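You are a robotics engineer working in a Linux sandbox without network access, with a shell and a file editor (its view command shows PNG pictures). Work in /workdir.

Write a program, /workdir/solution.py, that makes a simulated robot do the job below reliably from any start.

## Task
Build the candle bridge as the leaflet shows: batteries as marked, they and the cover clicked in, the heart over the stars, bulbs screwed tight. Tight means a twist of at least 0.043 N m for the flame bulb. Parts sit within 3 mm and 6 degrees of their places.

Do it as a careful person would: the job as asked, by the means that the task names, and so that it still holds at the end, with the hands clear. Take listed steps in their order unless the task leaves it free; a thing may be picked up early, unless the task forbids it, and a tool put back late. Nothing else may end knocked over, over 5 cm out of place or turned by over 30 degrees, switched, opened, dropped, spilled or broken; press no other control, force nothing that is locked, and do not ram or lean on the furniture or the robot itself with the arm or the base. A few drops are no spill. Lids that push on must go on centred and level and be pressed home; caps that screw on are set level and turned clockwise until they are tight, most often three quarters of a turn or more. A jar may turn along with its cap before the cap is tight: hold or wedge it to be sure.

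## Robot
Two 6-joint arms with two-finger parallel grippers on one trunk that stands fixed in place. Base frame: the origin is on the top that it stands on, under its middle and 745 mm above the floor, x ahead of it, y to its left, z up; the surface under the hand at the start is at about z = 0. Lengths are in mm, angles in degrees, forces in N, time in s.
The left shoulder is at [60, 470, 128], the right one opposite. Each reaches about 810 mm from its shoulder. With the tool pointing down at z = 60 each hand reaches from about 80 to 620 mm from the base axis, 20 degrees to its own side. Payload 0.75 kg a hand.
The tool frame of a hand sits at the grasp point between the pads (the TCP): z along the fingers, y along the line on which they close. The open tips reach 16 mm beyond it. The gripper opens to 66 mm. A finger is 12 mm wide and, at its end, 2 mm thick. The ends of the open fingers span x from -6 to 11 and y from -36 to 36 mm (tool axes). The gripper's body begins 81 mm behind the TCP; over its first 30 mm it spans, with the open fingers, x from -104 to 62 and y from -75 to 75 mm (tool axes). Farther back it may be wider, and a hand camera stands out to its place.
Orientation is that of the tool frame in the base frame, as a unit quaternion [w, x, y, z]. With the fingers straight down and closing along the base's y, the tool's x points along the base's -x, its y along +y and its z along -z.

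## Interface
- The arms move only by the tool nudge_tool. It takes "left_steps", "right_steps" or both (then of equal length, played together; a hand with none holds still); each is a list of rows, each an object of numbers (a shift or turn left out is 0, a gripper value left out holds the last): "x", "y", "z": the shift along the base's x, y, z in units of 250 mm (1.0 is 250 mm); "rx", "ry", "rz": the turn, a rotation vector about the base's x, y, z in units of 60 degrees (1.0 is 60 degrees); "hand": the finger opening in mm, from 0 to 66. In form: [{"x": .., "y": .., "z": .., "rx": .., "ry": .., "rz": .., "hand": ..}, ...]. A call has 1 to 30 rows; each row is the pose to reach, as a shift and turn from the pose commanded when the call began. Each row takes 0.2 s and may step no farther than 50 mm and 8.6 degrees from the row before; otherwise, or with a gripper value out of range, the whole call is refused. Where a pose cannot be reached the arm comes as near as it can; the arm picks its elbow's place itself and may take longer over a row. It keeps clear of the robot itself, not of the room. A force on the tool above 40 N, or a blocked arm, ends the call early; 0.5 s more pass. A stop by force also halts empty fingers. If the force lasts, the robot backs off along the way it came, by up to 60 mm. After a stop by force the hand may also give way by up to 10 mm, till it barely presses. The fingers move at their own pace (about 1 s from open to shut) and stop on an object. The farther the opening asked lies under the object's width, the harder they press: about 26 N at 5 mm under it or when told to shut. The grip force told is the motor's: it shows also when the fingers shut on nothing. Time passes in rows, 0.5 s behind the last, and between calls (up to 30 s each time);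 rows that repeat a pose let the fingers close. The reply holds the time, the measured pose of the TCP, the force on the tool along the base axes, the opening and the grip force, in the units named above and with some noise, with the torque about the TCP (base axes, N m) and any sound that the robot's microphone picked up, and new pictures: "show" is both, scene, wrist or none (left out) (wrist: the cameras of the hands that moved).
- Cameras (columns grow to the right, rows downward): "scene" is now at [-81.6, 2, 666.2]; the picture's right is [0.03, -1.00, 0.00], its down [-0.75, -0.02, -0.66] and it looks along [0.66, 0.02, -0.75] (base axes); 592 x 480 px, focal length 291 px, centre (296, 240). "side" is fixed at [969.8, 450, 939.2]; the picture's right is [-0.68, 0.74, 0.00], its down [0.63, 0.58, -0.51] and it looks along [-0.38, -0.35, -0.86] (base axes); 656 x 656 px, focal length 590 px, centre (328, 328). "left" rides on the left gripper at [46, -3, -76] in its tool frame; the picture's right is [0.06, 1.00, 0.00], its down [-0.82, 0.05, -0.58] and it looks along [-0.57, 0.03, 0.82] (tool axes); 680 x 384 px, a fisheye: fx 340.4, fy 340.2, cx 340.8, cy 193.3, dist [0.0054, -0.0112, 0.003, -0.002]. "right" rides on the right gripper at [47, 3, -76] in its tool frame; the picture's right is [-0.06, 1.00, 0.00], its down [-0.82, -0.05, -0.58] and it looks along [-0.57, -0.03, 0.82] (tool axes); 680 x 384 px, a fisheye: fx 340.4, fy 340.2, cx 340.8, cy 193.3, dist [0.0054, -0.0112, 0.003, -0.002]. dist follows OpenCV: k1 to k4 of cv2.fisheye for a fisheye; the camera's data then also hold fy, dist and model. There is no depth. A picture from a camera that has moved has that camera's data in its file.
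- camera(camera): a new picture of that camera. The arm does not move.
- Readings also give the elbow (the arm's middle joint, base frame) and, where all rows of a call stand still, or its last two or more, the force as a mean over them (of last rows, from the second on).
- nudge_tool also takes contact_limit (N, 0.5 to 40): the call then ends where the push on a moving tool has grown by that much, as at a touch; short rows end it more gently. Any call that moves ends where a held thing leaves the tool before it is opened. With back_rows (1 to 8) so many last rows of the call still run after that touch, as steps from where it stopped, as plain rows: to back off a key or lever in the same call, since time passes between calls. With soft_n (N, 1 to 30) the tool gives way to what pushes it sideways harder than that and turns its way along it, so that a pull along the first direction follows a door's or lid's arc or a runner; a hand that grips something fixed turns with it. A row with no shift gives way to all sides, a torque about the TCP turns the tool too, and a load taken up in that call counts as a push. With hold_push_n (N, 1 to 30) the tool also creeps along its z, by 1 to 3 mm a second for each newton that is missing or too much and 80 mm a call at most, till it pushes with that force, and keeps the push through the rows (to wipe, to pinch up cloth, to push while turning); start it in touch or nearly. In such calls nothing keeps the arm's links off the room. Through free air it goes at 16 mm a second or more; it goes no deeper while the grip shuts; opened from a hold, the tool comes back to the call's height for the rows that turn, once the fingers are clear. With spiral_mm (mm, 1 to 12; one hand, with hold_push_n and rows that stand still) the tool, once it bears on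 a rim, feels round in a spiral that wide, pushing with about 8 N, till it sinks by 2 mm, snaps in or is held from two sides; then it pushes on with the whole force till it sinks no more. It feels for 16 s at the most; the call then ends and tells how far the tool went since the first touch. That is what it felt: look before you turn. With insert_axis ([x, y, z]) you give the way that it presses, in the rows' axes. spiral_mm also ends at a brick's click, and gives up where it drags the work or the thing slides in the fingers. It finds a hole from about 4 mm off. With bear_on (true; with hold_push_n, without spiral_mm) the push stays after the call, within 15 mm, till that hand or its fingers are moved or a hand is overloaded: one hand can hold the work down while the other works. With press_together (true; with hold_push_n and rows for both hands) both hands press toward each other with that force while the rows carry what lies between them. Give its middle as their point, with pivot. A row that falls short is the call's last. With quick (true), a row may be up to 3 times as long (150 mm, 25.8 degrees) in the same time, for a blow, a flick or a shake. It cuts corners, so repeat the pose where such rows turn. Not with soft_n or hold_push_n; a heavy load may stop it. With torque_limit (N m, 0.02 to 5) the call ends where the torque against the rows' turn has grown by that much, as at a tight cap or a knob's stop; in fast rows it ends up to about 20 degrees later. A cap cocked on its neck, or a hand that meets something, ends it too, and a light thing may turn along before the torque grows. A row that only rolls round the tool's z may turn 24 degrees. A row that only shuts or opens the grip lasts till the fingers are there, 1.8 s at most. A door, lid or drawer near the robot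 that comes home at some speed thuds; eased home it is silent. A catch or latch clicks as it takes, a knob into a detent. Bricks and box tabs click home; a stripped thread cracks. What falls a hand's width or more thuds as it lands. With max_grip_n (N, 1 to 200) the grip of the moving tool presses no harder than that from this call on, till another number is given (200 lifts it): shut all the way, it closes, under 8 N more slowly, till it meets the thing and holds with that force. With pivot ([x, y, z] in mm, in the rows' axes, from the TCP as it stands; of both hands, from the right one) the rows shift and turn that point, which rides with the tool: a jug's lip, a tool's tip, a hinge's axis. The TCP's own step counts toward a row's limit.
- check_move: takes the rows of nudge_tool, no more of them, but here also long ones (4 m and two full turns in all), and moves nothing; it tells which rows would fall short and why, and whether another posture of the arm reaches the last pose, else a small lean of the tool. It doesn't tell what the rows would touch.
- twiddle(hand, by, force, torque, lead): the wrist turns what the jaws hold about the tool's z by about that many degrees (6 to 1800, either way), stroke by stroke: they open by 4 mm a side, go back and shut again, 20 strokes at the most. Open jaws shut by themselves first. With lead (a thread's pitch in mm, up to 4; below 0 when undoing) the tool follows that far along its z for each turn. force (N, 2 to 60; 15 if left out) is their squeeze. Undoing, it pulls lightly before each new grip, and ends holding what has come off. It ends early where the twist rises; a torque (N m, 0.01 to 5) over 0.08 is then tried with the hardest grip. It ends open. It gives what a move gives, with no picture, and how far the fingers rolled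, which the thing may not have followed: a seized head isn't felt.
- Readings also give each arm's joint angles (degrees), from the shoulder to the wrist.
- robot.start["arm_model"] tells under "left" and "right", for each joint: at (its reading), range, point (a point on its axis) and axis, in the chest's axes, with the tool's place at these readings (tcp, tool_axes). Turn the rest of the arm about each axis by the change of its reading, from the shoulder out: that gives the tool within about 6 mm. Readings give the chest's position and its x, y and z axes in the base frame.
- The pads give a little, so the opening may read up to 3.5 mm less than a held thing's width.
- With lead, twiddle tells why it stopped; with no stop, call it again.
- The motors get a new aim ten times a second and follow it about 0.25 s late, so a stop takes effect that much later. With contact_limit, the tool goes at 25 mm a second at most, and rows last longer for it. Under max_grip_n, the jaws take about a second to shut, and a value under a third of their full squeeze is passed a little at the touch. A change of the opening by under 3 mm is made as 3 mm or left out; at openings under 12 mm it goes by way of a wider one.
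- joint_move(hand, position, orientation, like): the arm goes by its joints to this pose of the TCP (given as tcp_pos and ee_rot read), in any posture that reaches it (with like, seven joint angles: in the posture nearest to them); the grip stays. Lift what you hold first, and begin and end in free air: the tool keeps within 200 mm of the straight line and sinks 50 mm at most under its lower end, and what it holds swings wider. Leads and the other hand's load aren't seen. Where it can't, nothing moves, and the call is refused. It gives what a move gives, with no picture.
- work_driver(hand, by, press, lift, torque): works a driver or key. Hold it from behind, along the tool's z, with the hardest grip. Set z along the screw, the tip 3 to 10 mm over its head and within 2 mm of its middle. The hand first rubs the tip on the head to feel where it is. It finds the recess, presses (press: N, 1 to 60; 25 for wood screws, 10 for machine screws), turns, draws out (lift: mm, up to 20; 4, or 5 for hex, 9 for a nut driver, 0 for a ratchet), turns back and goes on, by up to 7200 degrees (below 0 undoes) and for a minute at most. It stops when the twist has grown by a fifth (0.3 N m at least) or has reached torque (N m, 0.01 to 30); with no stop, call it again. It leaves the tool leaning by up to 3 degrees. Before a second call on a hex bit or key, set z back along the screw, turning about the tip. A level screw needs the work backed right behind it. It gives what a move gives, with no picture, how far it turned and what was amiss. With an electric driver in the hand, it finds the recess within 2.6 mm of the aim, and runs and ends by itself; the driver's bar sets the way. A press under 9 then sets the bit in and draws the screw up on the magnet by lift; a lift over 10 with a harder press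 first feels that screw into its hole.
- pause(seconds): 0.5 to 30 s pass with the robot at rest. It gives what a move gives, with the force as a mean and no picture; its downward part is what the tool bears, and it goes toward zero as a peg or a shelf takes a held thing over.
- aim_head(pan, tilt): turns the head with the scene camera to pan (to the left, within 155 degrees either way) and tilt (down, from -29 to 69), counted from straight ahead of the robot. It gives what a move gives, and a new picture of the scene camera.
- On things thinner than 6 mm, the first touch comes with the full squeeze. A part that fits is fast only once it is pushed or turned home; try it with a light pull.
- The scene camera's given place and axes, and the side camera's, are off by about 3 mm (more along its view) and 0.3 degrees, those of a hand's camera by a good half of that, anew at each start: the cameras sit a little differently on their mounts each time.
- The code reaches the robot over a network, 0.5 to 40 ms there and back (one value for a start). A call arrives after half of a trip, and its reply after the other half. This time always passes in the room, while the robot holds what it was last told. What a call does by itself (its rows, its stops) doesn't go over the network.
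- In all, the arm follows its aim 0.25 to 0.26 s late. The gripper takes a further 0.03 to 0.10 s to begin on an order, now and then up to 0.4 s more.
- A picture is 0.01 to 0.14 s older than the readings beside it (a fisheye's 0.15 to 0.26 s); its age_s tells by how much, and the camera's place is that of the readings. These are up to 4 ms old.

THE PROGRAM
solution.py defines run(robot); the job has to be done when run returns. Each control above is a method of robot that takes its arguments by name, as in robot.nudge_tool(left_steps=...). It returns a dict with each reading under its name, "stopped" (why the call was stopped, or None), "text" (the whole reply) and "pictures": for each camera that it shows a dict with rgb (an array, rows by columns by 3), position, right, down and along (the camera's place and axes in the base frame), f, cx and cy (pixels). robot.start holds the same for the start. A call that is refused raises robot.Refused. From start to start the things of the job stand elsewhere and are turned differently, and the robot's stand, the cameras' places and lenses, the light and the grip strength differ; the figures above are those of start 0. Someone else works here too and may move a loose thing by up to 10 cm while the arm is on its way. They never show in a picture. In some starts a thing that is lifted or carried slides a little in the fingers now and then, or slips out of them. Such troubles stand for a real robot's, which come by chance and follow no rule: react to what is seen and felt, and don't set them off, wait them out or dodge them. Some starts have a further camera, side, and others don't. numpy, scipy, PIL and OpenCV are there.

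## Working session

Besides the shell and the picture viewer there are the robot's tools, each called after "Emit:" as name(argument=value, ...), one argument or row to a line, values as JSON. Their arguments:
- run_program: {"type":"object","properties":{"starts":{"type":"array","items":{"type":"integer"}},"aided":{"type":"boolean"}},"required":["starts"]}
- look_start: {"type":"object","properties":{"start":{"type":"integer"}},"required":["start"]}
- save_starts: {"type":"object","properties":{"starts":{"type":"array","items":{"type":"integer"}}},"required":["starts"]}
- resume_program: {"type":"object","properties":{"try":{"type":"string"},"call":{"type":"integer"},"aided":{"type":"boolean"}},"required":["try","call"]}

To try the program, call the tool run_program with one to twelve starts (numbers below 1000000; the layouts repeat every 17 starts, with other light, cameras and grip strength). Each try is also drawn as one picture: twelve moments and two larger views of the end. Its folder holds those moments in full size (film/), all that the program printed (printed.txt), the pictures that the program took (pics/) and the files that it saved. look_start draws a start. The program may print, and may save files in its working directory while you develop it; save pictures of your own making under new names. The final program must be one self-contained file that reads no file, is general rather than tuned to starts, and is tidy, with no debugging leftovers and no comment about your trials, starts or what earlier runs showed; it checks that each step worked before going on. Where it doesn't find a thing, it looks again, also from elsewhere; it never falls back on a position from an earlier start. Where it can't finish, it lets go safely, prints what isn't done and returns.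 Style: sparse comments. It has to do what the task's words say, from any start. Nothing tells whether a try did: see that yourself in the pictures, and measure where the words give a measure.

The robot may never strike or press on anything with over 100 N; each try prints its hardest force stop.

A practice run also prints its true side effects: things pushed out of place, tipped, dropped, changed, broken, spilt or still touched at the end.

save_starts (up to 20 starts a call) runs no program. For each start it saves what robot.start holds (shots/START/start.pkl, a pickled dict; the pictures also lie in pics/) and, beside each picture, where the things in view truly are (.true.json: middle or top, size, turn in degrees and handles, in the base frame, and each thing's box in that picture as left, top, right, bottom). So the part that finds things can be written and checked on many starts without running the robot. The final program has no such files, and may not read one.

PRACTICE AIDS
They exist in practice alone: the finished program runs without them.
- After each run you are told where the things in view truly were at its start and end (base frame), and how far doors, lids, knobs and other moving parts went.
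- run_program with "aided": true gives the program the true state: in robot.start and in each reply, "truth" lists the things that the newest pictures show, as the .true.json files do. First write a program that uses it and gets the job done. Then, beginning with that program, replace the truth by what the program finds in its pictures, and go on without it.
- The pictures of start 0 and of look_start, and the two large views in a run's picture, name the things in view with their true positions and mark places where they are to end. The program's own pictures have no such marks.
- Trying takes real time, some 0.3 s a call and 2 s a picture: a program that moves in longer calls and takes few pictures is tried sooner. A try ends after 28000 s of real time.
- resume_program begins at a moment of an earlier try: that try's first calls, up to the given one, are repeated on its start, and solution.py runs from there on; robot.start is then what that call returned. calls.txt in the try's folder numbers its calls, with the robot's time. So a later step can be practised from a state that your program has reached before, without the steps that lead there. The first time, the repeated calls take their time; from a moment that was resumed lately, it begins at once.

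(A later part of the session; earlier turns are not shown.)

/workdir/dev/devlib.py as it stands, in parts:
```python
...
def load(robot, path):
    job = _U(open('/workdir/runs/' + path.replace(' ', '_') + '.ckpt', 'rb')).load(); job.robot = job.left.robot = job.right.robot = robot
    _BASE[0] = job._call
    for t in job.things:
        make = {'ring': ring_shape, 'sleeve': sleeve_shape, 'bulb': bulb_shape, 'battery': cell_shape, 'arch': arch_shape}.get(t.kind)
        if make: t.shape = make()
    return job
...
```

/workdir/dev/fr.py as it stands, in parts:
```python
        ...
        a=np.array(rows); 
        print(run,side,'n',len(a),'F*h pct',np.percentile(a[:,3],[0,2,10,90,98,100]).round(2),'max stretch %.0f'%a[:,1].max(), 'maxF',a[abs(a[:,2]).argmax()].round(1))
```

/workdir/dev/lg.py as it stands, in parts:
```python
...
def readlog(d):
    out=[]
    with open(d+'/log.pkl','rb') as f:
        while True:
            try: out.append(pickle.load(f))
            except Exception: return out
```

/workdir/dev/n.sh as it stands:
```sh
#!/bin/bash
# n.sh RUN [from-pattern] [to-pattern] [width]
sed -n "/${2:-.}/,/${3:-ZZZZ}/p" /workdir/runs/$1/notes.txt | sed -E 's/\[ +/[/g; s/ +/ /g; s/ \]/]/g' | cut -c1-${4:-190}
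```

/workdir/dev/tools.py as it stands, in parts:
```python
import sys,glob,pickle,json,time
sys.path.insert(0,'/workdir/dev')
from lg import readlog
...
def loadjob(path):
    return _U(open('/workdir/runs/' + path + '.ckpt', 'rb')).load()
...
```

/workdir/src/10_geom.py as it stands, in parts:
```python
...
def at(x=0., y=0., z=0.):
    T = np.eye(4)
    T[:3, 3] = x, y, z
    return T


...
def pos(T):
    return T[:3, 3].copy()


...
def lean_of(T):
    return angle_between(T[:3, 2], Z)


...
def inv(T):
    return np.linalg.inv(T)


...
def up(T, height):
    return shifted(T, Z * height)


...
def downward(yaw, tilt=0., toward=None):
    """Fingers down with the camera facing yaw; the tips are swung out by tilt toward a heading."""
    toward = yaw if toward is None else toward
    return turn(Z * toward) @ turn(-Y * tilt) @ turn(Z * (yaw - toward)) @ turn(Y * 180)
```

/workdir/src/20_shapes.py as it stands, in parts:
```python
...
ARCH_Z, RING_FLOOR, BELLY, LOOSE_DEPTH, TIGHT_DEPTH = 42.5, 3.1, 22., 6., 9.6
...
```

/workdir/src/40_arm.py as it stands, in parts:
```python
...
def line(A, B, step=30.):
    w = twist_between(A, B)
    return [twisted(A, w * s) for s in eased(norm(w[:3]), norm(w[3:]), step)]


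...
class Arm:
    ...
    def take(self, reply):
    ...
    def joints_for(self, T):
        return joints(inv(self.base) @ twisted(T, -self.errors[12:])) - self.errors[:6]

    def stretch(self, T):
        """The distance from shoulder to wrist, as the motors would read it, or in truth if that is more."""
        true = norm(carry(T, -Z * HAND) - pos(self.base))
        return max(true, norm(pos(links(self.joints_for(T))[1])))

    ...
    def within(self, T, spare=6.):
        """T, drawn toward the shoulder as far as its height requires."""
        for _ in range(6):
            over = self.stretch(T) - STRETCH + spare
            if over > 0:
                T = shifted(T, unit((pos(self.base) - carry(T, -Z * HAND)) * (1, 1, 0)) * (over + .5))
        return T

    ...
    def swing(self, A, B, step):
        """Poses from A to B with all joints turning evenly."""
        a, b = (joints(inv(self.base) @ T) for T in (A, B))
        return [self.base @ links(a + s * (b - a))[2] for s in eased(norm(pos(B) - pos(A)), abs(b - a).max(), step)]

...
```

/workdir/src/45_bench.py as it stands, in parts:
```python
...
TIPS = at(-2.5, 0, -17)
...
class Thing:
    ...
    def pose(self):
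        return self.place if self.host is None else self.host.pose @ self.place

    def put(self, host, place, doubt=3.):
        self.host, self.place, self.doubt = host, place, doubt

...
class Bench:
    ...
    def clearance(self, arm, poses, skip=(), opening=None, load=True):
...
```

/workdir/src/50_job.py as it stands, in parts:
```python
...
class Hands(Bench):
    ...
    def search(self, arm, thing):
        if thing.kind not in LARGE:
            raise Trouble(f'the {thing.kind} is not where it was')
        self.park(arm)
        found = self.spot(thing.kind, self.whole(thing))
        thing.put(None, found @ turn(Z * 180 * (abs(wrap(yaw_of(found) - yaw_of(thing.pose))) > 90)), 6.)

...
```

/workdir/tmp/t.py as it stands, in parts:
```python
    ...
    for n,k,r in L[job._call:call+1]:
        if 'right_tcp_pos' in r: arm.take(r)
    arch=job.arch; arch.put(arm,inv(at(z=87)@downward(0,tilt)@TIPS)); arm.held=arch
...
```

View /workdir/tmp/a.png

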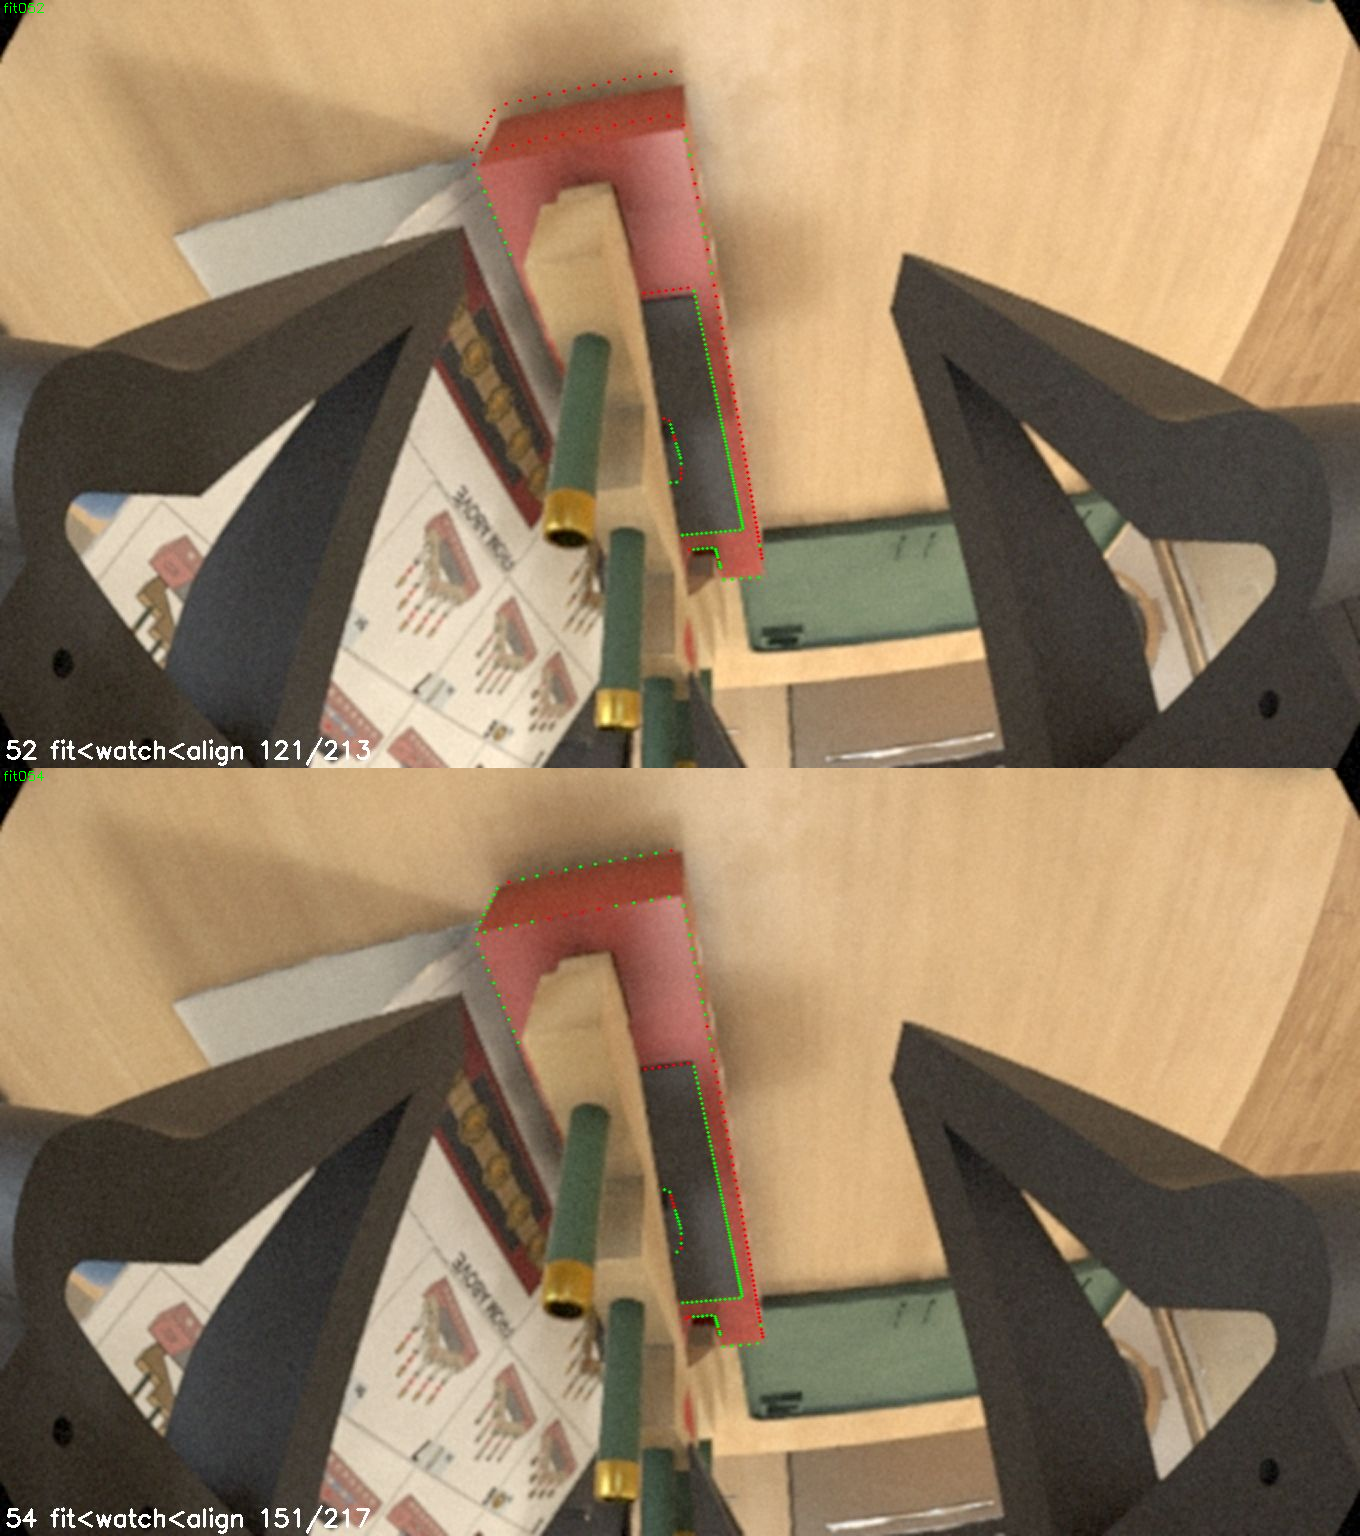

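```bash
cd /workdir && python3 - <<'P'
import re,glob
import numpy as np
for r in sorted(glob.glob('runs/028_start*')):
    step=None; row=''
    print(r)
    for l in open(r+'/notes.txt'):
        if l.startswith('STEP'):
            if row: print('  ',row[:230])
            step=l[5:].strip(); row=step[-1]+':' if step.startswith('battery') else ''
        if not row: continue
        m=re.search(r'choose fit_cell\S* (\d+)',l)
        if m: row+=' tilt '+m.group(1)
        m=re.search(r'(bear \d+|glide<fit_cell|fingers 29).* open (\S+) (?:held \[(.*?)\])?',l)
        if m:
            z=m.group(3).split()[2] if m.group(3) else ''
            row+=' |%s z%s o%s'%(m.group(1).replace('bear ','').replace('glide<fit_cell','g').replace('fingers 29','rel'),z,m.group(2))
        if 'HEARD' in l: row+=' '+l.split('HEARD')[1].strip().upper()
        if 'TROUBLE' in l: row+=' TROUBLE'
    if row: print('  ',row[:230])
P
grep -h "battery" runs/028_start0/printed.txt | head -5; ls runs/028_start0 | grep -v fit
```

```text
runs/028_start0
   1: tilt 0 |g z30. o24.6 |4 z29.3 o24.6 |8 z24.4 o24.6 SNAP |12 z21.6 o24.6 |rel z o27.3
   2: tilt 8 |g z29.9 o24.6 |4 z29.8 o24.6 |8 z24.7 o24.6 SNAP |12 z21.5 o24.6 |rel z o28.8
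   3: tilt 26 |g z30.3 o24.6 |4 z28.9 o24.6 |8 z28.8 o24.6 |12 z23.9 o24.6 SNAP |16 z23. o24.6 |rel z o24.6
runs/028_start1
   1: tilt 0 |g z30.3 o24.6 |4 z28.7 o24.6 SNAP |8 z23.1 o24.6 |rel z o28.8
   2: tilt 10 |g z30.4 o24.6 |4 z29.9 o24.6 |8 z24.5 o24.6 SNAP |12 z21.7 o24.6 |rel z o28.2
   3: tilt 28 |g z29.5 o24.6 |4 z26. o24.6 |8 z24.1 o24.6 |12 z24.2 o24.6 |16 z24.2 o24.6 |20 z24.2 o24.6 |24 z24.2 o24.6 |28 z24.3 o24.6 TROUBLE TROUBLE TROUBLE TROUBLE TROUBLE TROUBLE
runs/028_start11
   1: tilt 0 |g z29.6 o24.7 |4 z28.7 o24.7 SNAP |8 z22.4 o24.7 |rel z o28.7
   2: tilt 10 |g z29.9 o24.7 |4 z27.4 o24.7 SNAP |8 z22.4 o24.7 |rel z o28.7
   3: tilt 26 |g z30.7 o24.6 |4 z29.5 o24.6 |8 z23.6 o24.6 SNAP |12 z22.4 o24.4 |rel z o24.6
runs/028_start12
   1: tilt 0 |g z30. o24.8 |4 z29.2 o24.8 |8 z25. o24.8 SNAP |12 z21.5 o24.8 |rel z o28.6
   2: tilt 14 |g z30.2 o24.6 |4 z30. o24.6 |8 z26. o24.6 SNAP |12 z22. o24.6 |rel z o27.0
   3: tilt 32 |g z29.3 o24.6 |4 z28.8 o24.6 |8 z25.2 o24.6 |12 z24.8 o24.4 |16 z24.8 o24.4 |20 z24.4 o24.4 |24 z24.3 o24.4 |28 z24.3 o24.4 TROUBLE TROUBLE TROUBLE TROUBLE |g z29.9 o24.4 |4 z35.3 o24.4 |8 z29.9 o24.4 |12 z29.9 o24.4 |
runs/028_start13
   1: tilt 0 |g z30. o24.8 |4 z29.4 o24.8 |8 z25. o24.8 SNAP |12 z21.5 o24.6 |rel z o28.6
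   2: tilt 8 |g z30.1 o24.6 |4 z29. o24.6 |8 z23.9 o24.6 SNAP |12 z21.7 o24.6 |rel z o28.6
   3: tilt 24 |g z30. o24.6 |4 z28.5 o24.6 |8 z25. o24.6 SNAP |12 z22.4 o24.5 |rel z o24.6
runs/028_start16
   1: tilt 0 |g z30.7 o24.7 |4 z29.6 o24.7 |8 z24.8 o24.7 SNAP |12 z21.7 o24.7 |rel z o28.6
   2: tilt 8 |g z30.8 o24.7 |4 z30.3 o24.7 |8 z25.1 o24.7 SNAP |12 z21.7 o24.7 |rel z o28.6
   3: tilt 26 |g z29.6 o24.7 |4 z29.3 o24.7 |8 z24.2 o24.7 SNAP |12 z23.1 o24.7 |rel z o24.7
runs/028_start2
   1: tilt 0 |g z30.3 o24.8 |4 z29. o24.8 |8 z23.8 o24.8 SNAP |12 z21.3 o24.8 |rel z o28.7
   2: tilt 10 |g z29.7 o24.8 |4 z29.2 o24.8 |8 z29.2 o24.8 SNAP |12 z21.9 o24.8 |rel z o28.7
   3: tilt 28 |g z30.1 o24.8 |4 z29. o24.8 |8 z24.2 o24.8 |12 z23.4 o24.4 |16 z23.3 o24.4 |20 z23.3 o24.4 |24 z23.3 o24.4 |28 z23.2 o24.4 TROUBLE TROUBLE |g z54.2 o24.4 |4 z53.1 o24.4 |8 z50.6 o24.8 |12 z29.5 o24.4 |16 z28.9 o24.4 |2
runs/028_start4
   1: tilt 0 |g z29.7 o24.6 |4 z28.1 o24.6 SNAP |8 z22.8 o24.6 |rel z o27.9
   2: tilt 10 |g z30.2 o24.6 |4 z29.9 o24.6 |8 z24.7 o24.6 SNAP |12 z22.2 o24.6 |rel z o28.6
   3: tilt 26 |g z30.2 o24.6 |4 z30. o24.6 |8 z24. o24.6 SNAP |12 z22.3 o24.6 |rel z o25.2
runs/028_start5
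   1: tilt 0 |g z29.6 o24.6 |4 z29.2 o24.6 |8 z25.4 o24.6 SNAP |12 z21.7 o24.6 |rel z o28.7
   2: tilt 6 |g z28.4 o24.6 |4 z25.8 o24.6 SNAP |8 z21.1 o24.6 |rel z o28.7
   3: tilt 22 |g z29.1 o24.6 |4 z28. o24.6 SNAP |8 z22. o24.6 |rel z o25.2
runs/028_start6
   1: tilt 0 |g z28.9 o24.6 |4 z26.9 o24.6 SNAP |8 z21.8 o24.6 |rel z o28.6
   2: tilt 14 |g z29.2 o24.6 |4 z28.5 o24.6 SNAP |8 z21.8 o24.6 |rel z o28.6
   3: tilt 30 |g z29.2 o24.5 |4 z29.2 o24.5 SNAP |8 z22.6 o24.5 |rel z o24.6
runs/028_start8
   1: tilt 0 |g z29.2 o24.8 |4 z28.4 o24.8 |8 z28. o24.8 SNAP |12 z20.7 o24.8 |rel z o28.8
   2: tilt 10 |g z29.7 o24.8 |4 z27.9 o24.8 SNAP |8 z22.6 o24.8 |rel z o28.8
   3: tilt 26 |g z29.6 o24.8 |4 z28.5 o24.8 |8 z24.1 o24.8 |12 z24.1 o24.8 |16 z24.2 o24.8 |20 z24.2 o24.4 |24 z24.3 o24.4 |28 z24.3 o24.8 TROUBLE TROUBLE TROUBLE |g z36.3 o24.8 |4 z36.3 o24.8 |8 z35.9 o24.8 |12 z28.8 o24.8 |16 z27. 
runs/028_start9
   1: tilt 0 |g z30.1 o24.8 |4 z29.7 o24.8 |8 z25.4 o24.8 SNAP |12 z21.8 o24.8 |rel z o28.8
   2: tilt 10 |g z29.9 o24.8 |4 z29.7 o24.8 SNAP |8 z22.5 o24.8 |rel z o28.8
   3: tilt 26 |g z30.1 o24.8 |4 z28.9 o24.8 SNAP |8 z22.3 o24.8 |rel z o27.0
arch.ckpt
battery_1.ckpt
battery_2.ckpt
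battery_3.ckpt
bulb_5.ckpt
calls.txt
cover.ckpt
film
film.png
log.pkl
making_room.ckpt
notes.txt
pics
plinth.ckpt
printed.txt
ring_1.ckpt
ring_2.ckpt
ring_3.ckpt
ring_4.ckpt
ring_5.ckpt
sleeve_1.ckpt
sleeve_2.ckpt
sleeve_3.ckpt
sleeve_4.ckpt
sleeve_5.ckpt
solution.py
survey.ckpt
```

```bash
cd /workdir && cat dev/lg.py dev/logger.py; dev/n.sh 028_start6 "STEP arch" "GAVE" 170 | head -20; cat > tmp/t1.py <<'P'
import sys; sys.path.insert(0,'/workdir/dev')
from tools import *
for run,call in (('028_start6',182),('028_start11',210),('028_start13',199)):
    job=loadjob(run+'/cover'); arm=job.right
    log=readlog('/workdir/runs/'+run)
    for n,k,r in log[:call]:
        if r and 'right_tcp_pos' in r: last=r
    arm.take(last); print(run,pos(arm.pose),arm.q,arm.errors[:6],arm.errors[12:])
    tilt=round(180-lean_of(arm.pose))
    hold=at(z=87)@downward(0,tilt)@TIPS
    job.arch.put(arm,inv(hold)); arm.held=job.arch
    goal=up(job.plinth.pose@at(z=ARCH_Z),30)@hold; start=arm.pose
    print(tilt,'goal stretch',arm.stretch(goal),arm.joints_for(goal))
    for h in (210,240,270,300):
        a,b=(arm.within(up(T,h-T[2,3])) for T in (start,goal))
        for nm,ps in (('up',line(start,a)),('swing',arm.swing(a,b,45)),('down',line(b,goal))):
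            Q=np.array([arm.joints_for(T) for T in ps])
            print(h,nm,'stretch %.0f'%max(arm.stretch(T) for T in ps),Q.min(0).round(),Q.max(0).round(),'clear %.0f'%job.clearance(arm,ps).min())
P
python3 tmp/t1.py
```

```text
import pickle
def readlog(d):
    out=[]
    with open(d+'/log.pkl','rb') as f:
        while True:
            try: out.append(pickle.load(f))
            except Exception: return out

import pickle as _pk, time as _tm
class _Logged:
    def __init__(s, robot):
        s._r = robot; s.start = robot.start; s.Refused = robot.Refused; s._f = open('log.pkl', 'wb'); s.n = 0
        _pk.dump(('start', {}, robot.start), s._f)
    def note(s, tag, **k):
        _pk.dump(('note:' + tag, k, None), s._f); s._f.flush()
    def __getattr__(s, name):
        fn = getattr(s._r, name)
        def call(**k):
            rep = fn(**k); s.n += 1
            _pk.dump((name, k, rep), s._f); s._f.flush()
            return rep
        return call
STEP arch
170 choose overlook<locate [179.2 0. 0.]
172 travel<overlook<locate miss [0.3 -0.3 3.9] r [479.1 -327.2 287.7] F [12.2 4.5 4.2] tq 0.02 open 29.9 
173 fingers 66.0 r [479.1 -327.7 288.] F [10.1 3.7 2.6] tq 0.02 open 65.9 
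174 fit 39 fit<sight<locate 280/296 sc 0.37 moved [0.7 1.9 0. -0. -0. -0.1] cam [-0. -0.2 -0.8 0.1 0. 0.]
174 choose fit_arch<drive 24
175 travel<grasp<fit_arch miss [1.3 1.1 0.2] r [506.2 -324.3 167.3] F [-17.5 -4.7 -5.2] tq -0.08 open 65.9 
176 fit 40 fit<sight<need 119/141 sc 0.46 moved [0.5 0.2 0. 0. 0. 0.1] cam [-0.1 -0. -0.1 -0. -0. -0.]
177 fingers 44 r [506.9 -324. 165.8] F [-2.9 -0.7 0.4] tq -0.05 open 43.8 
178 settle True [-0.1 -0.3 0.2 0.1 0.2 -0.1] r [505.3 -325.5 167.4] F [12.8 3.7 1.9] tq -0.06 open 43.8 
179 glide<go<grasp miss [0.9 -0.5 -0.4] r [489.6 -325.5 129.3] F [19.4 5.6 1.6] tq -0.01 open 43.8 
180 settle True [0.4 0.1 -0.9 -0. -0.2 0.1] r [487.5 -324.8 125.2] F [15. 4.3 -0.1] tq 0.05 open 43.8 
181 fingers 0 r [487.3 -324.4 125.5] F [13.3 3.6 -0.1] tq 0.01 open 23.7 
182 glide<go<fit_arch miss [0. -0.1 0.6] r [487.3 -324.5 158.1] F [3.2 0.8 -7.5] tq -0.02 open 23.7 held [483. -324.5 55.1] 
182 TROUBLE route<travel<fit_arch<drive no clear way for the right arm
184 TROUBLE route<travel<fit_arch<drive no clear way for the right arm
186 TROUBLE route<travel<fit_arch<drive no clear way for the right arm
188 TROUBLE route<travel<fit_arch<drive no clear way for the right arm
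190 TROUBLE route<travel<fit_arch<drive no clear way for the right arm
192 TROUBLE route<travel<fit_arch<drive no clear way for the right arm
028_start6 [ 487.55 -324.31  126.04] [  16.42   37.71   56.2     5.12  108.56 -161.77] [-0.52 -0.39  0.59  1.85  0.12 -0.84] [ 0.   -0.   -0.01  0.    0.01 -0.  ]
24 goal stretch 577.4598082683324 [ 60.55  37.88  46.45  11.54  75.35 -33.71]
210 up stretch 592 [  16.   38.   36.    5.  110. -162.] [  16.   40.   55.    6.  126. -159.] clear 12
210 swing stretch 592 [  17.   40.   36.    6.   83. -159.] [ 61.  40.  36.  11. 126. -32.] clear 0
210 down stretch 584 [ 61.  38.  42.  11.  75. -34.] [ 61.  39.  46.  12.  79. -33.] clear 13
240 up stretch 594 [  16.   36.   34.    5.  110. -162.] [  16.   38.   55.    7.  130. -158.] clear 13
240 swing stretch 594 [  17.   38.   34.    7.   87. -158.] [ 61.  38.  34.  11. 130. -31.] clear 20
240 down stretch 591 [ 61.  37.  37.  11.  75. -34.] [ 61.  38.  46.  12.  85. -31.] clear 13
270 up stretch 594 [  16.   33.   34.    5.  109. -162.] [  16.   37.   56.    7.  134. -158.] clear 13
270 swing stretch 594 [  17.   34.   34.    7.   91. -157.] [ 61.  34.  34.  11. 134. -30.] clear 33
270 down stretch 591 [ 61.  34.  36.  11.  75. -34.] [ 61.  38.  46.  12.  89. -31.] clear 13
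300 up stretch 594 [  16.   30.   34.    5.  109. -162.] [  16.   37.   56.    8.  137. -157.] clear 13
300 swing stretch 594 [  17.   31.   34.    8.   94. -156.] [ 61.  31.  34.  11. 137. -29.] clear 31
300 down stretch 592 [ 61.  31.  36.  11.  75. -34.] [ 61.  38.  46.  12.  93. -30.] clear 13
028_start11 [ 473.63 -338.98  126.41] [  14.62   31.92   65.3     6.16  104.03 -163.7 ] [ 0.52 -0.23  0.68 -0.72 -0.53 -0.66] [-0.   -0.01  0.    0.    0.   -0.  ]
22 goal stretch 573.3647941316169 [ 60.14  35.91  48.92  12.32  76.47 -31.63]
210 up stretch 573 [  15.   31.   49.    6.  106. -164.] [  15.   32.   64.    7.  120. -162.] clear 11
210 swing stretch 588 [  15.   32.   39.    7.   84. -162.] [ 60.  38.  49.  12. 120. -30.] clear 2
210 down stretch 580 [ 60.  36.  45.  12.  76. -32.] [ 60.  37.  49.  12.  80. -31.] clear 13
240 up stretch 588 [  15.   31.   39.    6.  105. -164.] [  15.   34.   64.    7.  127. -161.] clear 11
240 swing stretch 594 [  15.   34.   34.    7.   90. -161.] [ 60.  37.  39.  12. 127. -29.] clear 21
240 down stretch 590 [ 60.  36.  37.  12.  76. -32.] [ 60.  37.  49.  12.  87. -29.] clear 13
270 up stretch 594 [  15.   30.   34.    6.  105. -164.] [  15.   34.   65.    8.  133. -160.] clear 11
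270 swing stretch 594 [  15.   34.   34.    8.   93. -160.] [ 60.  34.  34.  12. 133. -28.] clear 30
270 down stretch 591 [ 60.  33.  37.  12.  76. -32.] [ 60.  36.  49.  12.  91. -29.] clear 13
300 up stretch 594 [  15.   27.   34.    6.  105. -164.] [  15.   31.   65.    8.  137. -159.] clear 11
300 swing stretch 594 [  15.   30.   34.    8.   97. -159.] [ 60.  30.  34.  12. 137. -28.] clear 29
300 down stretch 592 [ 60.  30.  36.  12.  76. -32.] [ 60.  36.  49.  12.  95. -28.] clear 13
028_start13 [ 498.71 -323.82  127.32] [  15.8    35.4    58.21    5.63  104.31 -165.62] [ 0.54 -0.16  0.58 -0.66 -1.2   2.24] [-0.01 -0.   -0.01 -0.   -0.    0.  ]
18 goal stretch 576.7024410466922 [ 61.08  36.5   46.92   9.39  81.59 -31.35]
210 up stretch 589 [  16.   35.   39.    6.  106. -165.] [  16.   37.   57.    6.  122. -164.] clear 10
210 swing stretch 591 [  16.   37.   37.    6.   90. -164.] [ 61.  39.  39.   9. 122. -30.] clear 10
210 down stretch 584 [ 61.  37.  42.   9.  82. -31.] [ 61.  37.  47.   9.  85. -31.] clear 13
240 up stretch 594 [  16.   34.   34.    6.  106. -165.] [  16.   37.   57.    7.  127. -163.] clear 11
240 swing stretch 594 [  16.   37.   34.    7.   94. -163.] [ 61.  37.  34.   9. 127. -29.] clear 27
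240 down stretch 591 [ 61.  36.  37.   9.  82. -31.] [ 61.  37.  47.   9.  92. -30.] clear 13
270 up stretch 594 [  16.   32.   34.    6.  105. -166.] [  16.   35.   58.    7.  130. -163.] clear 10
270 swing stretch 594 [  16.   33.   34.    7.   97. -162.] [ 61.  33.  34.   9. 130. -29.] clear 37
270 down stretch 591 [ 61.  33.  36.   9.  82. -31.] [ 61.  37.  47.   9.  95. -29.] clear 13
300 up stretch 594 [  16.   28.   34.    6.  105. -166.] [  16.   35.   58.    7.  134. -162.] clear 10
300 swing stretch 594 [  16.   30.   34.    7.  101. -162.] [ 61.  30.  34.   9. 134. -28.] clear 37
300 down stretch 592 [ 61.  30.  36.   9.  82. -31.] [ 61.  37.  47.   9. 100. -29.] clear 13
```

```bash
cd /workdir && python3 - <<'P'
import pickle
s=pickle.load(open('shots/0/start.pkl','rb'))
print(s['arm_model']['left']['range'], s['arm_model']['right']['range'])
import json
t=json.load(open('shots/0/pics/000_side.true.json')) if __import__('os').path.exists('shots/0/pics/000_side.true.json') else None
import glob; print(glob.glob('shots/0/*'),glob.glob('shots/0/pics/*'))
print(json.dumps(t)[:900])
P
grep -E "fit .*(locate|need<grasp|search|spot)" runs/028_start0/notes.txt | head -12 | cut -c1-170;  grep -E "fit .*(locate|need<grasp|search|spot)" runs/028_start1/notes.txt | head -12 | cut -c1-170
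```

```text
[[-175.0, 175.0], [-104.0, 70.0], [0.0, 0.0], [2.0, 178.0], [-175.0, 175.0], [-105.0, 126.0], [-175.0, 175.0]] [[-175.0, 175.0], [-104.0, 70.0], [0.0, 0.0], [2.0, 178.0], [-175.0, 175.0], [-105.0, 126.0], [-175.0, 175.0]]
['shots/0/start.pkl', 'shots/0/pics'] ['shots/0/pics/000_scene.png', 'shots/0/pics/000_left.json', 'shots/0/pics/000_left.png', 'shots/0/pics/000_side.true.json', 'shots/0/pics/000_scene.json', 'shots/0/pics/000_scene.true.json', 'shots/0/pics/000_right.true.json', 'shots/0/pics/000_right.png', 'shots/0/pics/000_left.true.json', 'shots/0/pics/000_side.json', 'shots/0/pics/000_right.json', 'shots/0/pics/000_side.png']
{"time_s": 0.0, "things": [{"name": "candle plinth", "centre": [472.0, 70.0, 21.0], "size": [336.0, 76.0, 42.0], "yaw": 94.0, "tilt": 0, "foot_top_z": [0.0, 42.0], "box": [276, 233, 446, 363]}, {"name": "stepped arch", "centre": [475.0, -346.0, 101.0], "size": [310.0, 24.0, 193.0], "yaw": -179.0, "tilt": 0, "foot_top_z": [4.0, 197.0], "box": [143, 115, 264, 232]}, {"name": "drip ring", "centre": [590.0, 308.0, 10.0], "size": [36.0, 36.0, 12.0], "yaw": 90.0, "tilt": 0, "foot_top_z": [4.0, 16.0], "box": [408, 410, 430, 432]}, {"name": "candle sleeve", "centre": [590.0, 383.0, 37.0], "size": [22.0, 22.0, 65.0], "yaw": 90.0, "tilt": 0, "foot_top_z": [4.0, 69.0], "box": [447, 431, 469, 458]}, {"name": "drip ring", "centre": [526.0, 308.0, 10.0], "size": [36.0, 36.0, 12.0], "yaw": 90.0, "tilt": 0, "foot_top_z": [4.0, 16.0], "box": [431, 385, 453, 406]}, {"name": "candle sleeve", "centre": [526
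9    fit 3 spot<survey<drive 362/423 sc 0.33 moved [ 4.5 -2.   0.   0.   0.   2.1]
9    fit 4 spot<survey<drive 113/120 sc 0.13 moved [-1.4 -2.8  0.   0.   0.  -1. ]
9    fit 5 spot<survey<drive 131/170 sc 0.29 moved [-3.5  2.2  0.   0.   0.  -0.5]
9    fit 6 spot<survey<drive 90/92 sc 0.28 moved [0.  2.3 0.  0.  0.  0.5]
23    fit 8 spot<make_room<drive 92/92 sc 0.21 moved [-2.1  0.5  0.   0.   0.   0.3]
25    fit 9 fit<sight<locate 232/233 sc 0.32 moved [ 2.9 -3.9  0.   0.   0.   1.7] cam [ 1.4 -4.2  0.5 -0.8 -1.7 -3.5]
32    fit 11 fit<sight<locate 53/238 sc 0.47 moved [ 5.2 -2.6  0.  -0.   0.  -0.7] cam [-6.7 -1.  -0.7  0.2  0.1  0.7]
34    fit 12 spot<search<locate 338/420 sc 0.34 moved [ 0.8 -0.2  0.   0.   0.   0.9]
79    fit 21 fit<sight<locate 233/233 sc 0.27 moved [ 1.   0.4 -0.   0.  -0.  -1.1] cam [ 0.3  0.1  0.1 -0.1  0.3 -0. ]
83    fit 22 fit<sight<locate 68/68 sc 0.28 moved [-0.2  1.3 -0.  -0.  -0.  -0. ] cam [ 0.  -0.4  1.9 -0.1 -0.2  0.1]
116    fit 28 fit<sight<locate 68/68 sc 0.27 moved [ 2.2  0.1  0.  -0.  -0.   0. ] cam [-0.1 -0.  -0.5  0.   0.  -0. ]
152    fit 34 fit<sight<locate 66/66 sc 0.26 moved [ 3.2 -0.  -0.  -0.  -0.  -0.1] cam [-0.2  0.   0.2  0.   0.   0. ]
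9    fit 3 spot<survey<drive 362/426 sc 0.34 moved [-0.3  2.7  0.   0.   0.  -0.6]
9    fit 4 spot<survey<drive 110/120 sc 0.30 moved [-5.5 -2.6  0.   0.   0.  -0.6]
9    fit 5 spot<survey<drive 130/170 sc 0.32 moved [-3.8  4.   0.   0.   0.   1.3]
9    fit 6 spot<survey<drive 94/94 sc 0.33 moved [2.6 3.3 0.  0.  0.  0. ]
11    fit 7 fit<sight<locate 230/230 sc 0.26 moved [ 0.8  0.5  0.  -0.   0.  -0.4] cam [ 2.  -2.3  0.2 -0.1 -2.1  0.5]
17    fit 9 fit<sight<locate 47/234 sc 0.31 moved [-0.8  0.3 -0.  -0.  -0.   1. ] cam [ 2.3  0.1  0.1 -0.  -0.  -2.5]
19    fit 10 spot<search<locate 343/409 sc 0.34 moved [-0.6  2.9  0.   0.   0.  -0.9]
45    fit 15 fit<sight<locate 236/236 sc 0.26 moved [ 1.3  0.2 -0.   0.   0.  -1. ] cam [-0.3  0.   0.4 -0.2 -0.1  0.2]
48    fit 16 fit<sight<locate 65/66 sc 0.34 moved [ 1.1  0.4  0.  -0.  -0.   1.7] cam [-3.8  1.5 -1.8  3.5  2.  -4.1]
72    fit 22 fit<sight<locate 68/68 sc 0.35 moved [ 2.3 -1.2  0.  -0.  -0.   0.5] cam [-0.2  0.3 -1.6 -0.   0.  -0.1]
98    fit 28 fit<sight<locate 66/66 sc 0.34 moved [ 2.2 -2.1  0.   0.   0.   0.2] cam [-0.3  0.6 -1.  -0.2  0.1 -0. ]
```

```bash
cd /workdir && python3 - <<'P'
import re,glob
import numpy as np
# how far each part is from its predicted place at the first look, and the share of matched edges by kind of fit
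from collections import defaultdict
D=defaultdict(list); S=defaultdict(list)
for r in sorted(glob.glob('runs/028_start*')):
    step=None; first=True
    for l in open(r+'/notes.txt'):
        if l.startswith('STEP'): step=l[5:].strip().split()[0]; first=True
        m=re.search(r'fit \d+ (\S+) (\d+)/(\d+) sc (\S+) moved \[(.*?)\]',l)
        if m:
            v=np.array(m.group(5).split(),float)
            if 'locate' in m.group(1) and first: D[step].append(v[[0,1,5]]); first=False
            S[step,m.group(1)].append((int(m.group(2))/max(1,int(m.group(3))),int(m.group(2))))
np.set_printoptions(precision=2,suppress=True)
for k,v in D.items(): v=np.array(v); print(k,len(v),'mean',v.mean(0),'sd',v.std(0),'max',abs(v).max(0))
for k,v in S.items(): v=np.array(v); print(k,len(v),'share',np.percentile(v[:,0],[0,5,50]),'count',np.percentile(v[:,1],[0,5,50]))
P
```

```text
plinth 12 mean [-0.26  0.25 -0.02] sd [3.23 3.27 0.97] max [7.7 5.4 2. ]
battery 36 mean [1.65 0.33 0.01] sd [1.84 1.78 0.57] max [7.1 4.4 1.7]
cover 9 mean [1.69 0.79 0.07] sd [2.17 1.51 0.48] max [6.4 3.7 1.3]
arch 9 mean [2.19 1.19 0.01] sd [2.93 1.77 0.48] max [8.6 4.8 1.2]
ring 25 mean [ 4.54 -2.41  0.  ] sd [1.75 3.02 0.  ] max [7.9 6.8 0. ]
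sleeve 25 mean [ 4.66 -3.01  0.  ] sd [1.95 3.14 0.  ] max [8.1 6.9 0. ]
bulb 5 mean [ 3.86 -2.88  0.  ] sd [2.25 3.78 0.  ] max [6.3 6.7 0. ]
('survey', 'find_fingertips<survey<drive') 24 share [0.89 0.9  0.96] count [87.  88.  94.5]
('survey', 'spot<survey<drive') 48 share [0.69 0.74 0.85] count [ 71.    78.85 117.5 ]
('making', 'fit<sight<make_room') 6 share [0.96 0.97 1.  ] count [48.   48.75 59.  ]
('making', 'spot<make_room<drive') 6 share [0.73 0.74 0.89] count [71. 71. 88.]
('plinth', 'fit<sight<locate') 26 share [0.2  0.41 1.  ] count [ 47.  96. 232.]
('plinth', 'fit<sight<need') 16 share [0.29 0.31 0.96] count [ 58.   65.5 193.5]
('plinth', 'spot<search<locate') 2 share [0.8  0.81 0.82] count [338.   338.25 340.5 ]
('plinth', 'inspect<carry_plinth<drive') 32 share [0.6  0.62 0.83] count [56.   61.85 90.5 ]
('battery', 'fit<sight<locate') 36 share [0.95 0.98 1.  ] count [63.   64.75 68.  ]
('battery', 'fit<sight<need') 118 share [0.24 0.78 0.98] count [18.   51.85 67.5 ]
('battery', 'inspect<fit_cell<drive') 94 share [0.21 0.32 0.87] count [ 9.  14.3 37. ]
('cover', 'fit<sight<locate') 9 share [0.79 0.8  0.84] count [ 97. 101. 113.]
('cover', 'fit<sight<need') 9 share [0.81 0.82 0.84] count [117.  117.4 122. ]
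('cover', 'inspect<fit_cover<drive') 10 share [0.45 0.5  0.6 ] count [27.  31.5 39. ]
('cover', 'fit<watch<align') 52 share [0.61 0.73 0.85] count [ 71.   87.1 119.5]
('arch', 'fit<sight<locate') 15 share [0.9  0.9  0.95] count [266.  267.4 280. ]
('arch', 'fit<sight<need') 8 share [0.84 0.85 0.9 ] count [103.  103.7 108.5]
('arch', 'fit<watch<align') 134 share [0.49 0.53 0.77] count [105. 125. 247.]
('ring', 'fit<sight<locate') 25 share [0.8  0.83 0.87] count [82. 84. 88.]
('ring', 'fit<sight<need') 50 share [0.64 0.64 0.85] count [50.   65.85 93.  ]
('ring', 'inspect<dress<drive') 75 share [0.6  0.62 0.74] count [56. 58. 70.]
('ring', 'fit<sight<dress') 25 share [0.55 0.66 0.84] count [ 65.   68.8 222. ]
('ring', 'fit<find_post<dress') 25 share [0.42 0.45 0.8 ] count [20.  26.6 53. ]
('sleeve', 'fit<sight<locate') 25 share [0.95 0.96 0.98] count [ 99.   99.2 102. ]
('sleeve', 'fit<sight<need') 50 share [0.67 0.69 0.82] count [52.  73.8 96.5]
('sleeve', 'inspect<dress<drive') 75 share [0.57 0.6  0.68] count [51. 53. 60.]
('sleeve', 'fit<sight<dress') 25 share [0.65 0.69 0.77] count [ 59.  82. 204.]
('sleeve', 'fit<find_post<dress') 25 share [0.78 0.81 0.9 ] count [45.  49.6 62. ]
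('bulb', 'fit<sight<locate') 5 share [1. 1. 1.] count [37.  38.4 46. ]
('bulb', 'fit<sight<need') 10 share [0.59 0.6  0.85] count [ 71.    71.45 122.  ]
('bulb', 'inspect<dress<drive') 15 share [0.85 0.9  0.96] count [44.  46.1 50. ]
('bulb', 'fit<sight<dress') 5 share [0.63 0.64 0.68] count [182.  183.8 205. ]
('bulb', 'fit<find_post<dress') 5 share [0.88 0.88 0.96] count [21.  21.2 23. ]
```

```bash
cd /workdir && grep -l -i "left the" runs/*/notes.txt runs/*/printed.txt runs/*/calls.txt 2>/dev/null; grep -h -i "left the" runs/*/notes.txt runs/*/printed.txt 2>/dev/null | cut -c1-250 | head; head -30 runs/028_start0/calls.txt | cut -c1-160; du -sh runs; df -h /workdir | tail -1; grep CHECKP runs/028_start16/notes.txt
```

```text
runs/022_start10/notes.txt
STOP stopped in row 4 (left hand): the held thing left the tool; the commanded pose is now the measured one
1 0.8 s joint_move
2 1.5 s joint_move
3 2.9 s nudge_tool
4 5.4 s nudge_tool
5 5.4 s camera
6 8.0 s nudge_tool
7 11.9 s nudge_tool
8 11.9 s camera
9 13.2 s aim_head
10 19.1 s nudge_tool
11 22.9 s nudge_tool
12 22.9 s camera
13 27.9 s nudge_tool
14 31.2 s nudge_tool
15 33.7 s nudge_tool
16 34.9 s nudge_tool
17 39.0 s nudge_tool
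18 42.5 s nudge_tool
19 44.2 s nudge_tool
20 46.4 s nudge_tool
21 51.1 s nudge_tool
22 54.3 s nudge_tool
23 55.3 s aim_head
24 60.1 s nudge_tool
25 60.1 s camera
26 62.6 s nudge_tool
27 62.6 s camera
28 63.8 s joint_move
29 65.7 s nudge_tool
30 66.5 s joint_move
2.5G	runs
/dev/vda        252G  4.6G   77G   6% /
CHECKPOINT survey call 9 t 9.9 cpu 2
CHECKPOINT making room call 22 t 51.9 cpu 4
CHECKPOINT plinth call 47 t 95.3 cpu 6
CHECKPOINT battery 1 call 71 t 132.9 cpu 9
CHECKPOINT battery 2 call 106 t 181.2 cpu 11
CHECKPOINT battery 3 call 139 t 235.0 cpu 14
CHECKPOINT cover call 193 t 321.1 cpu 18
CHECKPOINT arch call 237 t 394.4 cpu 21
CHECKPOINT ring 5 call 271 t 447.4 cpu 25
CHECKPOINT ring 1 call 300 t 495.3 cpu 29
CHECKPOINT ring 4 call 333 t 552.0 cpu 33
CHECKPOINT ring 2 call 371 t 612.7 cpu 37
CHECKPOINT ring 3 call 401 t 663.3 cpu 42
CHECKPOINT sleeve 5 call 432 t 712.1 cpu 46
CHECKPOINT sleeve 1 call 468 t 769.3 cpu 50
CHECKPOINT sleeve 4 call 495 t 814.8 cpu 54
CHECKPOINT sleeve 2 call 520 t 860.8 cpu 59
CHECKPOINT sleeve 3 call 543 t 902.7 cpu 63
CHECKPOINT bulb 5 call 572 t 948.2 cpu 68
```

```bash
cd /workdir && python3 - <<'P'
import re,glob
import numpy as np
for r in sorted(glob.glob('runs/028_start*')):
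    step=None; row=''
    for l in open(r+'/notes.txt'):
        if l.startswith('STEP'):
            if row: print('  ',row[:230])
            step=l[5:].strip(); row=r[9:]+' '+step+':' if step in('cover','arch') else ''
        if not row: continue
        m=re.search(r'choose fit_\S* (\S+)',l)
        if m: row+=' ch '+m.group(1)
        m=re.search(r'(bear \d+|glide<fit_).* open (\S+) (?:held \[(.*?)\])?',l)
        if m:
            z=m.group(3).split()[2] if m.group(3) else ''
            row+=' |%s z%s'%(m.group(1).replace('bear ','').replace('glide<fit_','g'),z)
        if 'HEARD' in l: row+=' '+l.split('HEARD')[1].strip().upper()
        if 'TROUBLE' in l: row+=' TROUBLE'
    if row: print('  ',row[:230])
P
dev/n.sh 028_start16 "STEP ring 2" "STEP ring 3" 200
```

```text
   start0 cover: ch 10 ch -12 |g z43.9 |2 z41.2 |4 z41. |8 z40.9 |12 z40.8 SNAP |16 z39.9
   start0 arch: ch 18 |g z48.7 |g z42.7 |4 z42.8
   start11 cover: ch 12 ch -12 |g z45.4 |2 z40.3 |4 z40.2 |8 z40.1 |12 z40. SNAP |16 z38.9
   start11 arch: ch 22 TROUBLE TROUBLE TROUBLE TROUBLE TROUBLE TROUBLE
   start13 cover: ch 8 ch -12 |g z42.8 |2 z40.6 |4 z40.1 SNAP |8 z39.
   start13 arch: ch 18 TROUBLE TROUBLE TROUBLE TROUBLE |g z48.1 |g z43.8 |4 z42.3
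   start16 cover: ch 8 ch -12 |g z44.2 |2 z42.4 |4 z41.1 |8 z41.1 |12 z41. |16 z40.9 SNAP |20 z40.1
   start16 arch: ch 16 |g z47. |g z43.5 |4 z43.6
   start4 cover: ch 12 ch -12 |g z45.4 |2 z44.5 |4 z44.3 |8 z44.2 |12 z44.2 SNAP |16 z43.4
   start4 arch: ch 20 TROUBLE ch 20 TROUBLE ch 20 TROUBLE ch 20 TROUBLE ch 20 TROUBLE ch 20 TROUBLE
   start5 cover: ch 8 ch -12 |g z45.5 |2 z43.8 |4 z43.7 |8 z43.6 |12 z43.4 SNAP |16 z42.6
   start5 arch: ch 18 TROUBLE ch 18 TROUBLE TROUBLE TROUBLE TROUBLE TROUBLE
   start6 cover: ch 16 ch -12 |g z44.7 |2 z41.9 |4 z41.8 |8 z41.8 |12 z41.7 SNAP |16 z40.9
   start6 arch: ch 24 TROUBLE TROUBLE TROUBLE TROUBLE TROUBLE TROUBLE
   start8 cover: ch 10 ch -9 |g z44.8 |2 z40.6 |4 z38.3 |8 z38.2 |12 z38.2 SNAP |16 z37.2
   start8 arch: ch 18 |g z59.5 |g z58.3 |g z59.4 |g z58.6 |g z59.6 |g z59.5 |g z58.9 |g z59.6 |g z59. |g z58.9 TROUBLE |g z58.6 |g z58.9 |g z57.8 |g z57.6 |g z57.2 |g z56.8 |g z56.8 |g z56.7 |g z56.9 |g z56.7 TROUBLE |g z57.2 |g z57.
   start9 cover: ch 12 ch -12 |g z45.3 |2 z43.1 |4 z42.7 |8 z42.3 SNAP |12 z41.3
   start9 arch: ch 20 |g z48.2 |g z43.6 |4 z43.2
STEP ring 2
333 choose overlook<locate [0 0 0]
334 travel<overlook<locate miss [-0.8 0.6 0.2] l [530.7 317.1 103.2] F [1.4 -0.9 4.3] tq -0.01 open 43.4 
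335 fingers 66.0 l [530.8 317.3 102.7] F [-0.1 -0.1 3.2] tq 0.04 open 66.0 
336 fit 72 fit<sight<locate 84/102 sc 0.24 moved [4.2 -5.7 0. 0. -0. -0.] cam [-0.1 0.3 -1. 0. 0. 0.]
336 choose dress<drive [-78 16]
336 choose dress<drive 45
337 travel<grasp<dress miss [-0.5 -0.9 1.5] l [524.2 301.4 57.7] F [1.6 -0.9 4.] tq 0.05 open 66.0 
338 fit 73 fit<sight<need 88/104 sc 0.21 moved [-0.3 0. 0. 0. 0. 0.] cam [0.1 0. -0.2 -0. -0. 0.]
339 fingers 48 l [523.3 301.5 54.8] F [-1.2 0.8 2.7] tq -0.00 open 47.3 
340 settle True [0. -0.6 0. -0. -0. -0.1] l [524.5 301.7 56.3] F [-1. 0.3 -2.2] tq -0.01 open 47.3 
341 glide<go<grasp miss [-0.2 -0.1 1.6] l [530.3 308.3 28.1] F [0.8 -0.9 3.8] tq 0.08 open 47.3 
345 settle True [0.3 -0.2 1.2 -0. 0. -0.3] l [531.6 309. 23.8] F [3. -1.9 -1.4] tq 0.07 open 47.3 
346 fingers 0 l [533. 309.2 24.1] F [5.2 -2.5 -0.8] tq 0.06 open 34.3 
347 glide<go<dress miss [-0.2 -0.5 -0.3] l [532.8 308.7 53.7] F [1.4 -0.3 -6.8] tq -0.01 open 34.3 held [533.5 309.4 33.7] 
348 fit 74 inspect<dress<drive 78/90 sc 0.31 moved [-0. -0. 0.4 0.1 0.4 0.]
348 choose dress<drive -78
348 choose peer<dress [308.6 -12.5 251.1]
349 travel<dress<drive miss [0.4 0.2 0.6] l [308.9 -12.3 251.7] F [-7. 13.2 -7.1] tq 0.00 open 34.3 held [309. -13.3 232.1] 
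350 fit 75 inspect<dress<drive 71/90 sc 0.42 moved [0. 0.3 0.2 -0.1 0.1 -0.]
350 fit 76 fit<sight<dress 167/176 sc 0.34 moved [1.3 -0.3 0. -0. -0. -0.1] cam [-0.3 -0.1 -0.8 0. 0.1 0.1]
350 choose peer<dress [297.3 -32. 221.]
351 travel<dress<drive miss [-1.3 -0.3 -0.9] l [296.1 -32.3 220.1] F [1.4 -2.5 4.3] tq -0.04 open 34.3 held [296.2 -33. 200.7] 
352 fit 77 inspect<dress<drive 71/90 sc 0.43 moved [-0. 0.1 0.1 0.3 -0.1 0.]
352 fit 78 fit<sight<need 178/199 sc 0.42 moved [0.3 0.3 0. 0. 0. 0.2] cam [-0. 0.1 -0.3 -0.2 -0. -0.]
352 fit 79 fit<find_post<dress 50/57 sc 0.49 moved [0. -0. 0. -0. 0. 0.]
353 glide<go<dress miss [0.3 0.4 -2.3] l [310.6 -12.4 204.6] F [9.3 -17.7 4.8] tq 0.01 open 34.3 held [310.6 -13.1 185.4] 
363 settle False [0. -0.1 0.9 -0.1 -0.1 -0.] l [310.3 -12.9 206.8] F [-2.5 3.8 -4.3] tq -0.00 open 34.3 held [310.4 -13.7 187.6] 
364 glide<dress<drive miss [0.5 0.3 -1.7] l [310.7 -12.5 192.2] F [9.1 -17.2 4.1] tq -0.01 open 34.3 held [310.8 -13.2 172.9] 
364 choose dress<drive 35
365 glide<dress<drive miss [-0. 0.4 0.8] l [310.2 -12.4 166.7] F [7.2 -13.1 2.7] tq -0.00 open 34.3 held [310.3 -13.1 147.5] 
367 fingers 43 l [309.8 -12. 166.3] F [-0.2 0.2 -2.] tq -0.07 open 43.4 
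369 glide<withdraw<dress miss [-0.4 -0.2 -1.] l [309.4 -12.3 189.5] F [-2.5 4. -5.1] tq -0.02 open 43.4 
370 glide<withdraw<dress miss [-0.2 1.2 1.1] l [309.2 -11.1 214.5] F [-7.6 14.3 -6.2] tq 0.02 open 43.4 
371 glide<withdraw<dress miss [-0.1 0.5 1.2] l [309.1 -10.6 239.7] F [-7.8 15.2 -7.8] tq -0.02 open 43.4 
CHECKPOINT ring 2 call 371 t 612.7 cpu 37
STEP ring 3
```

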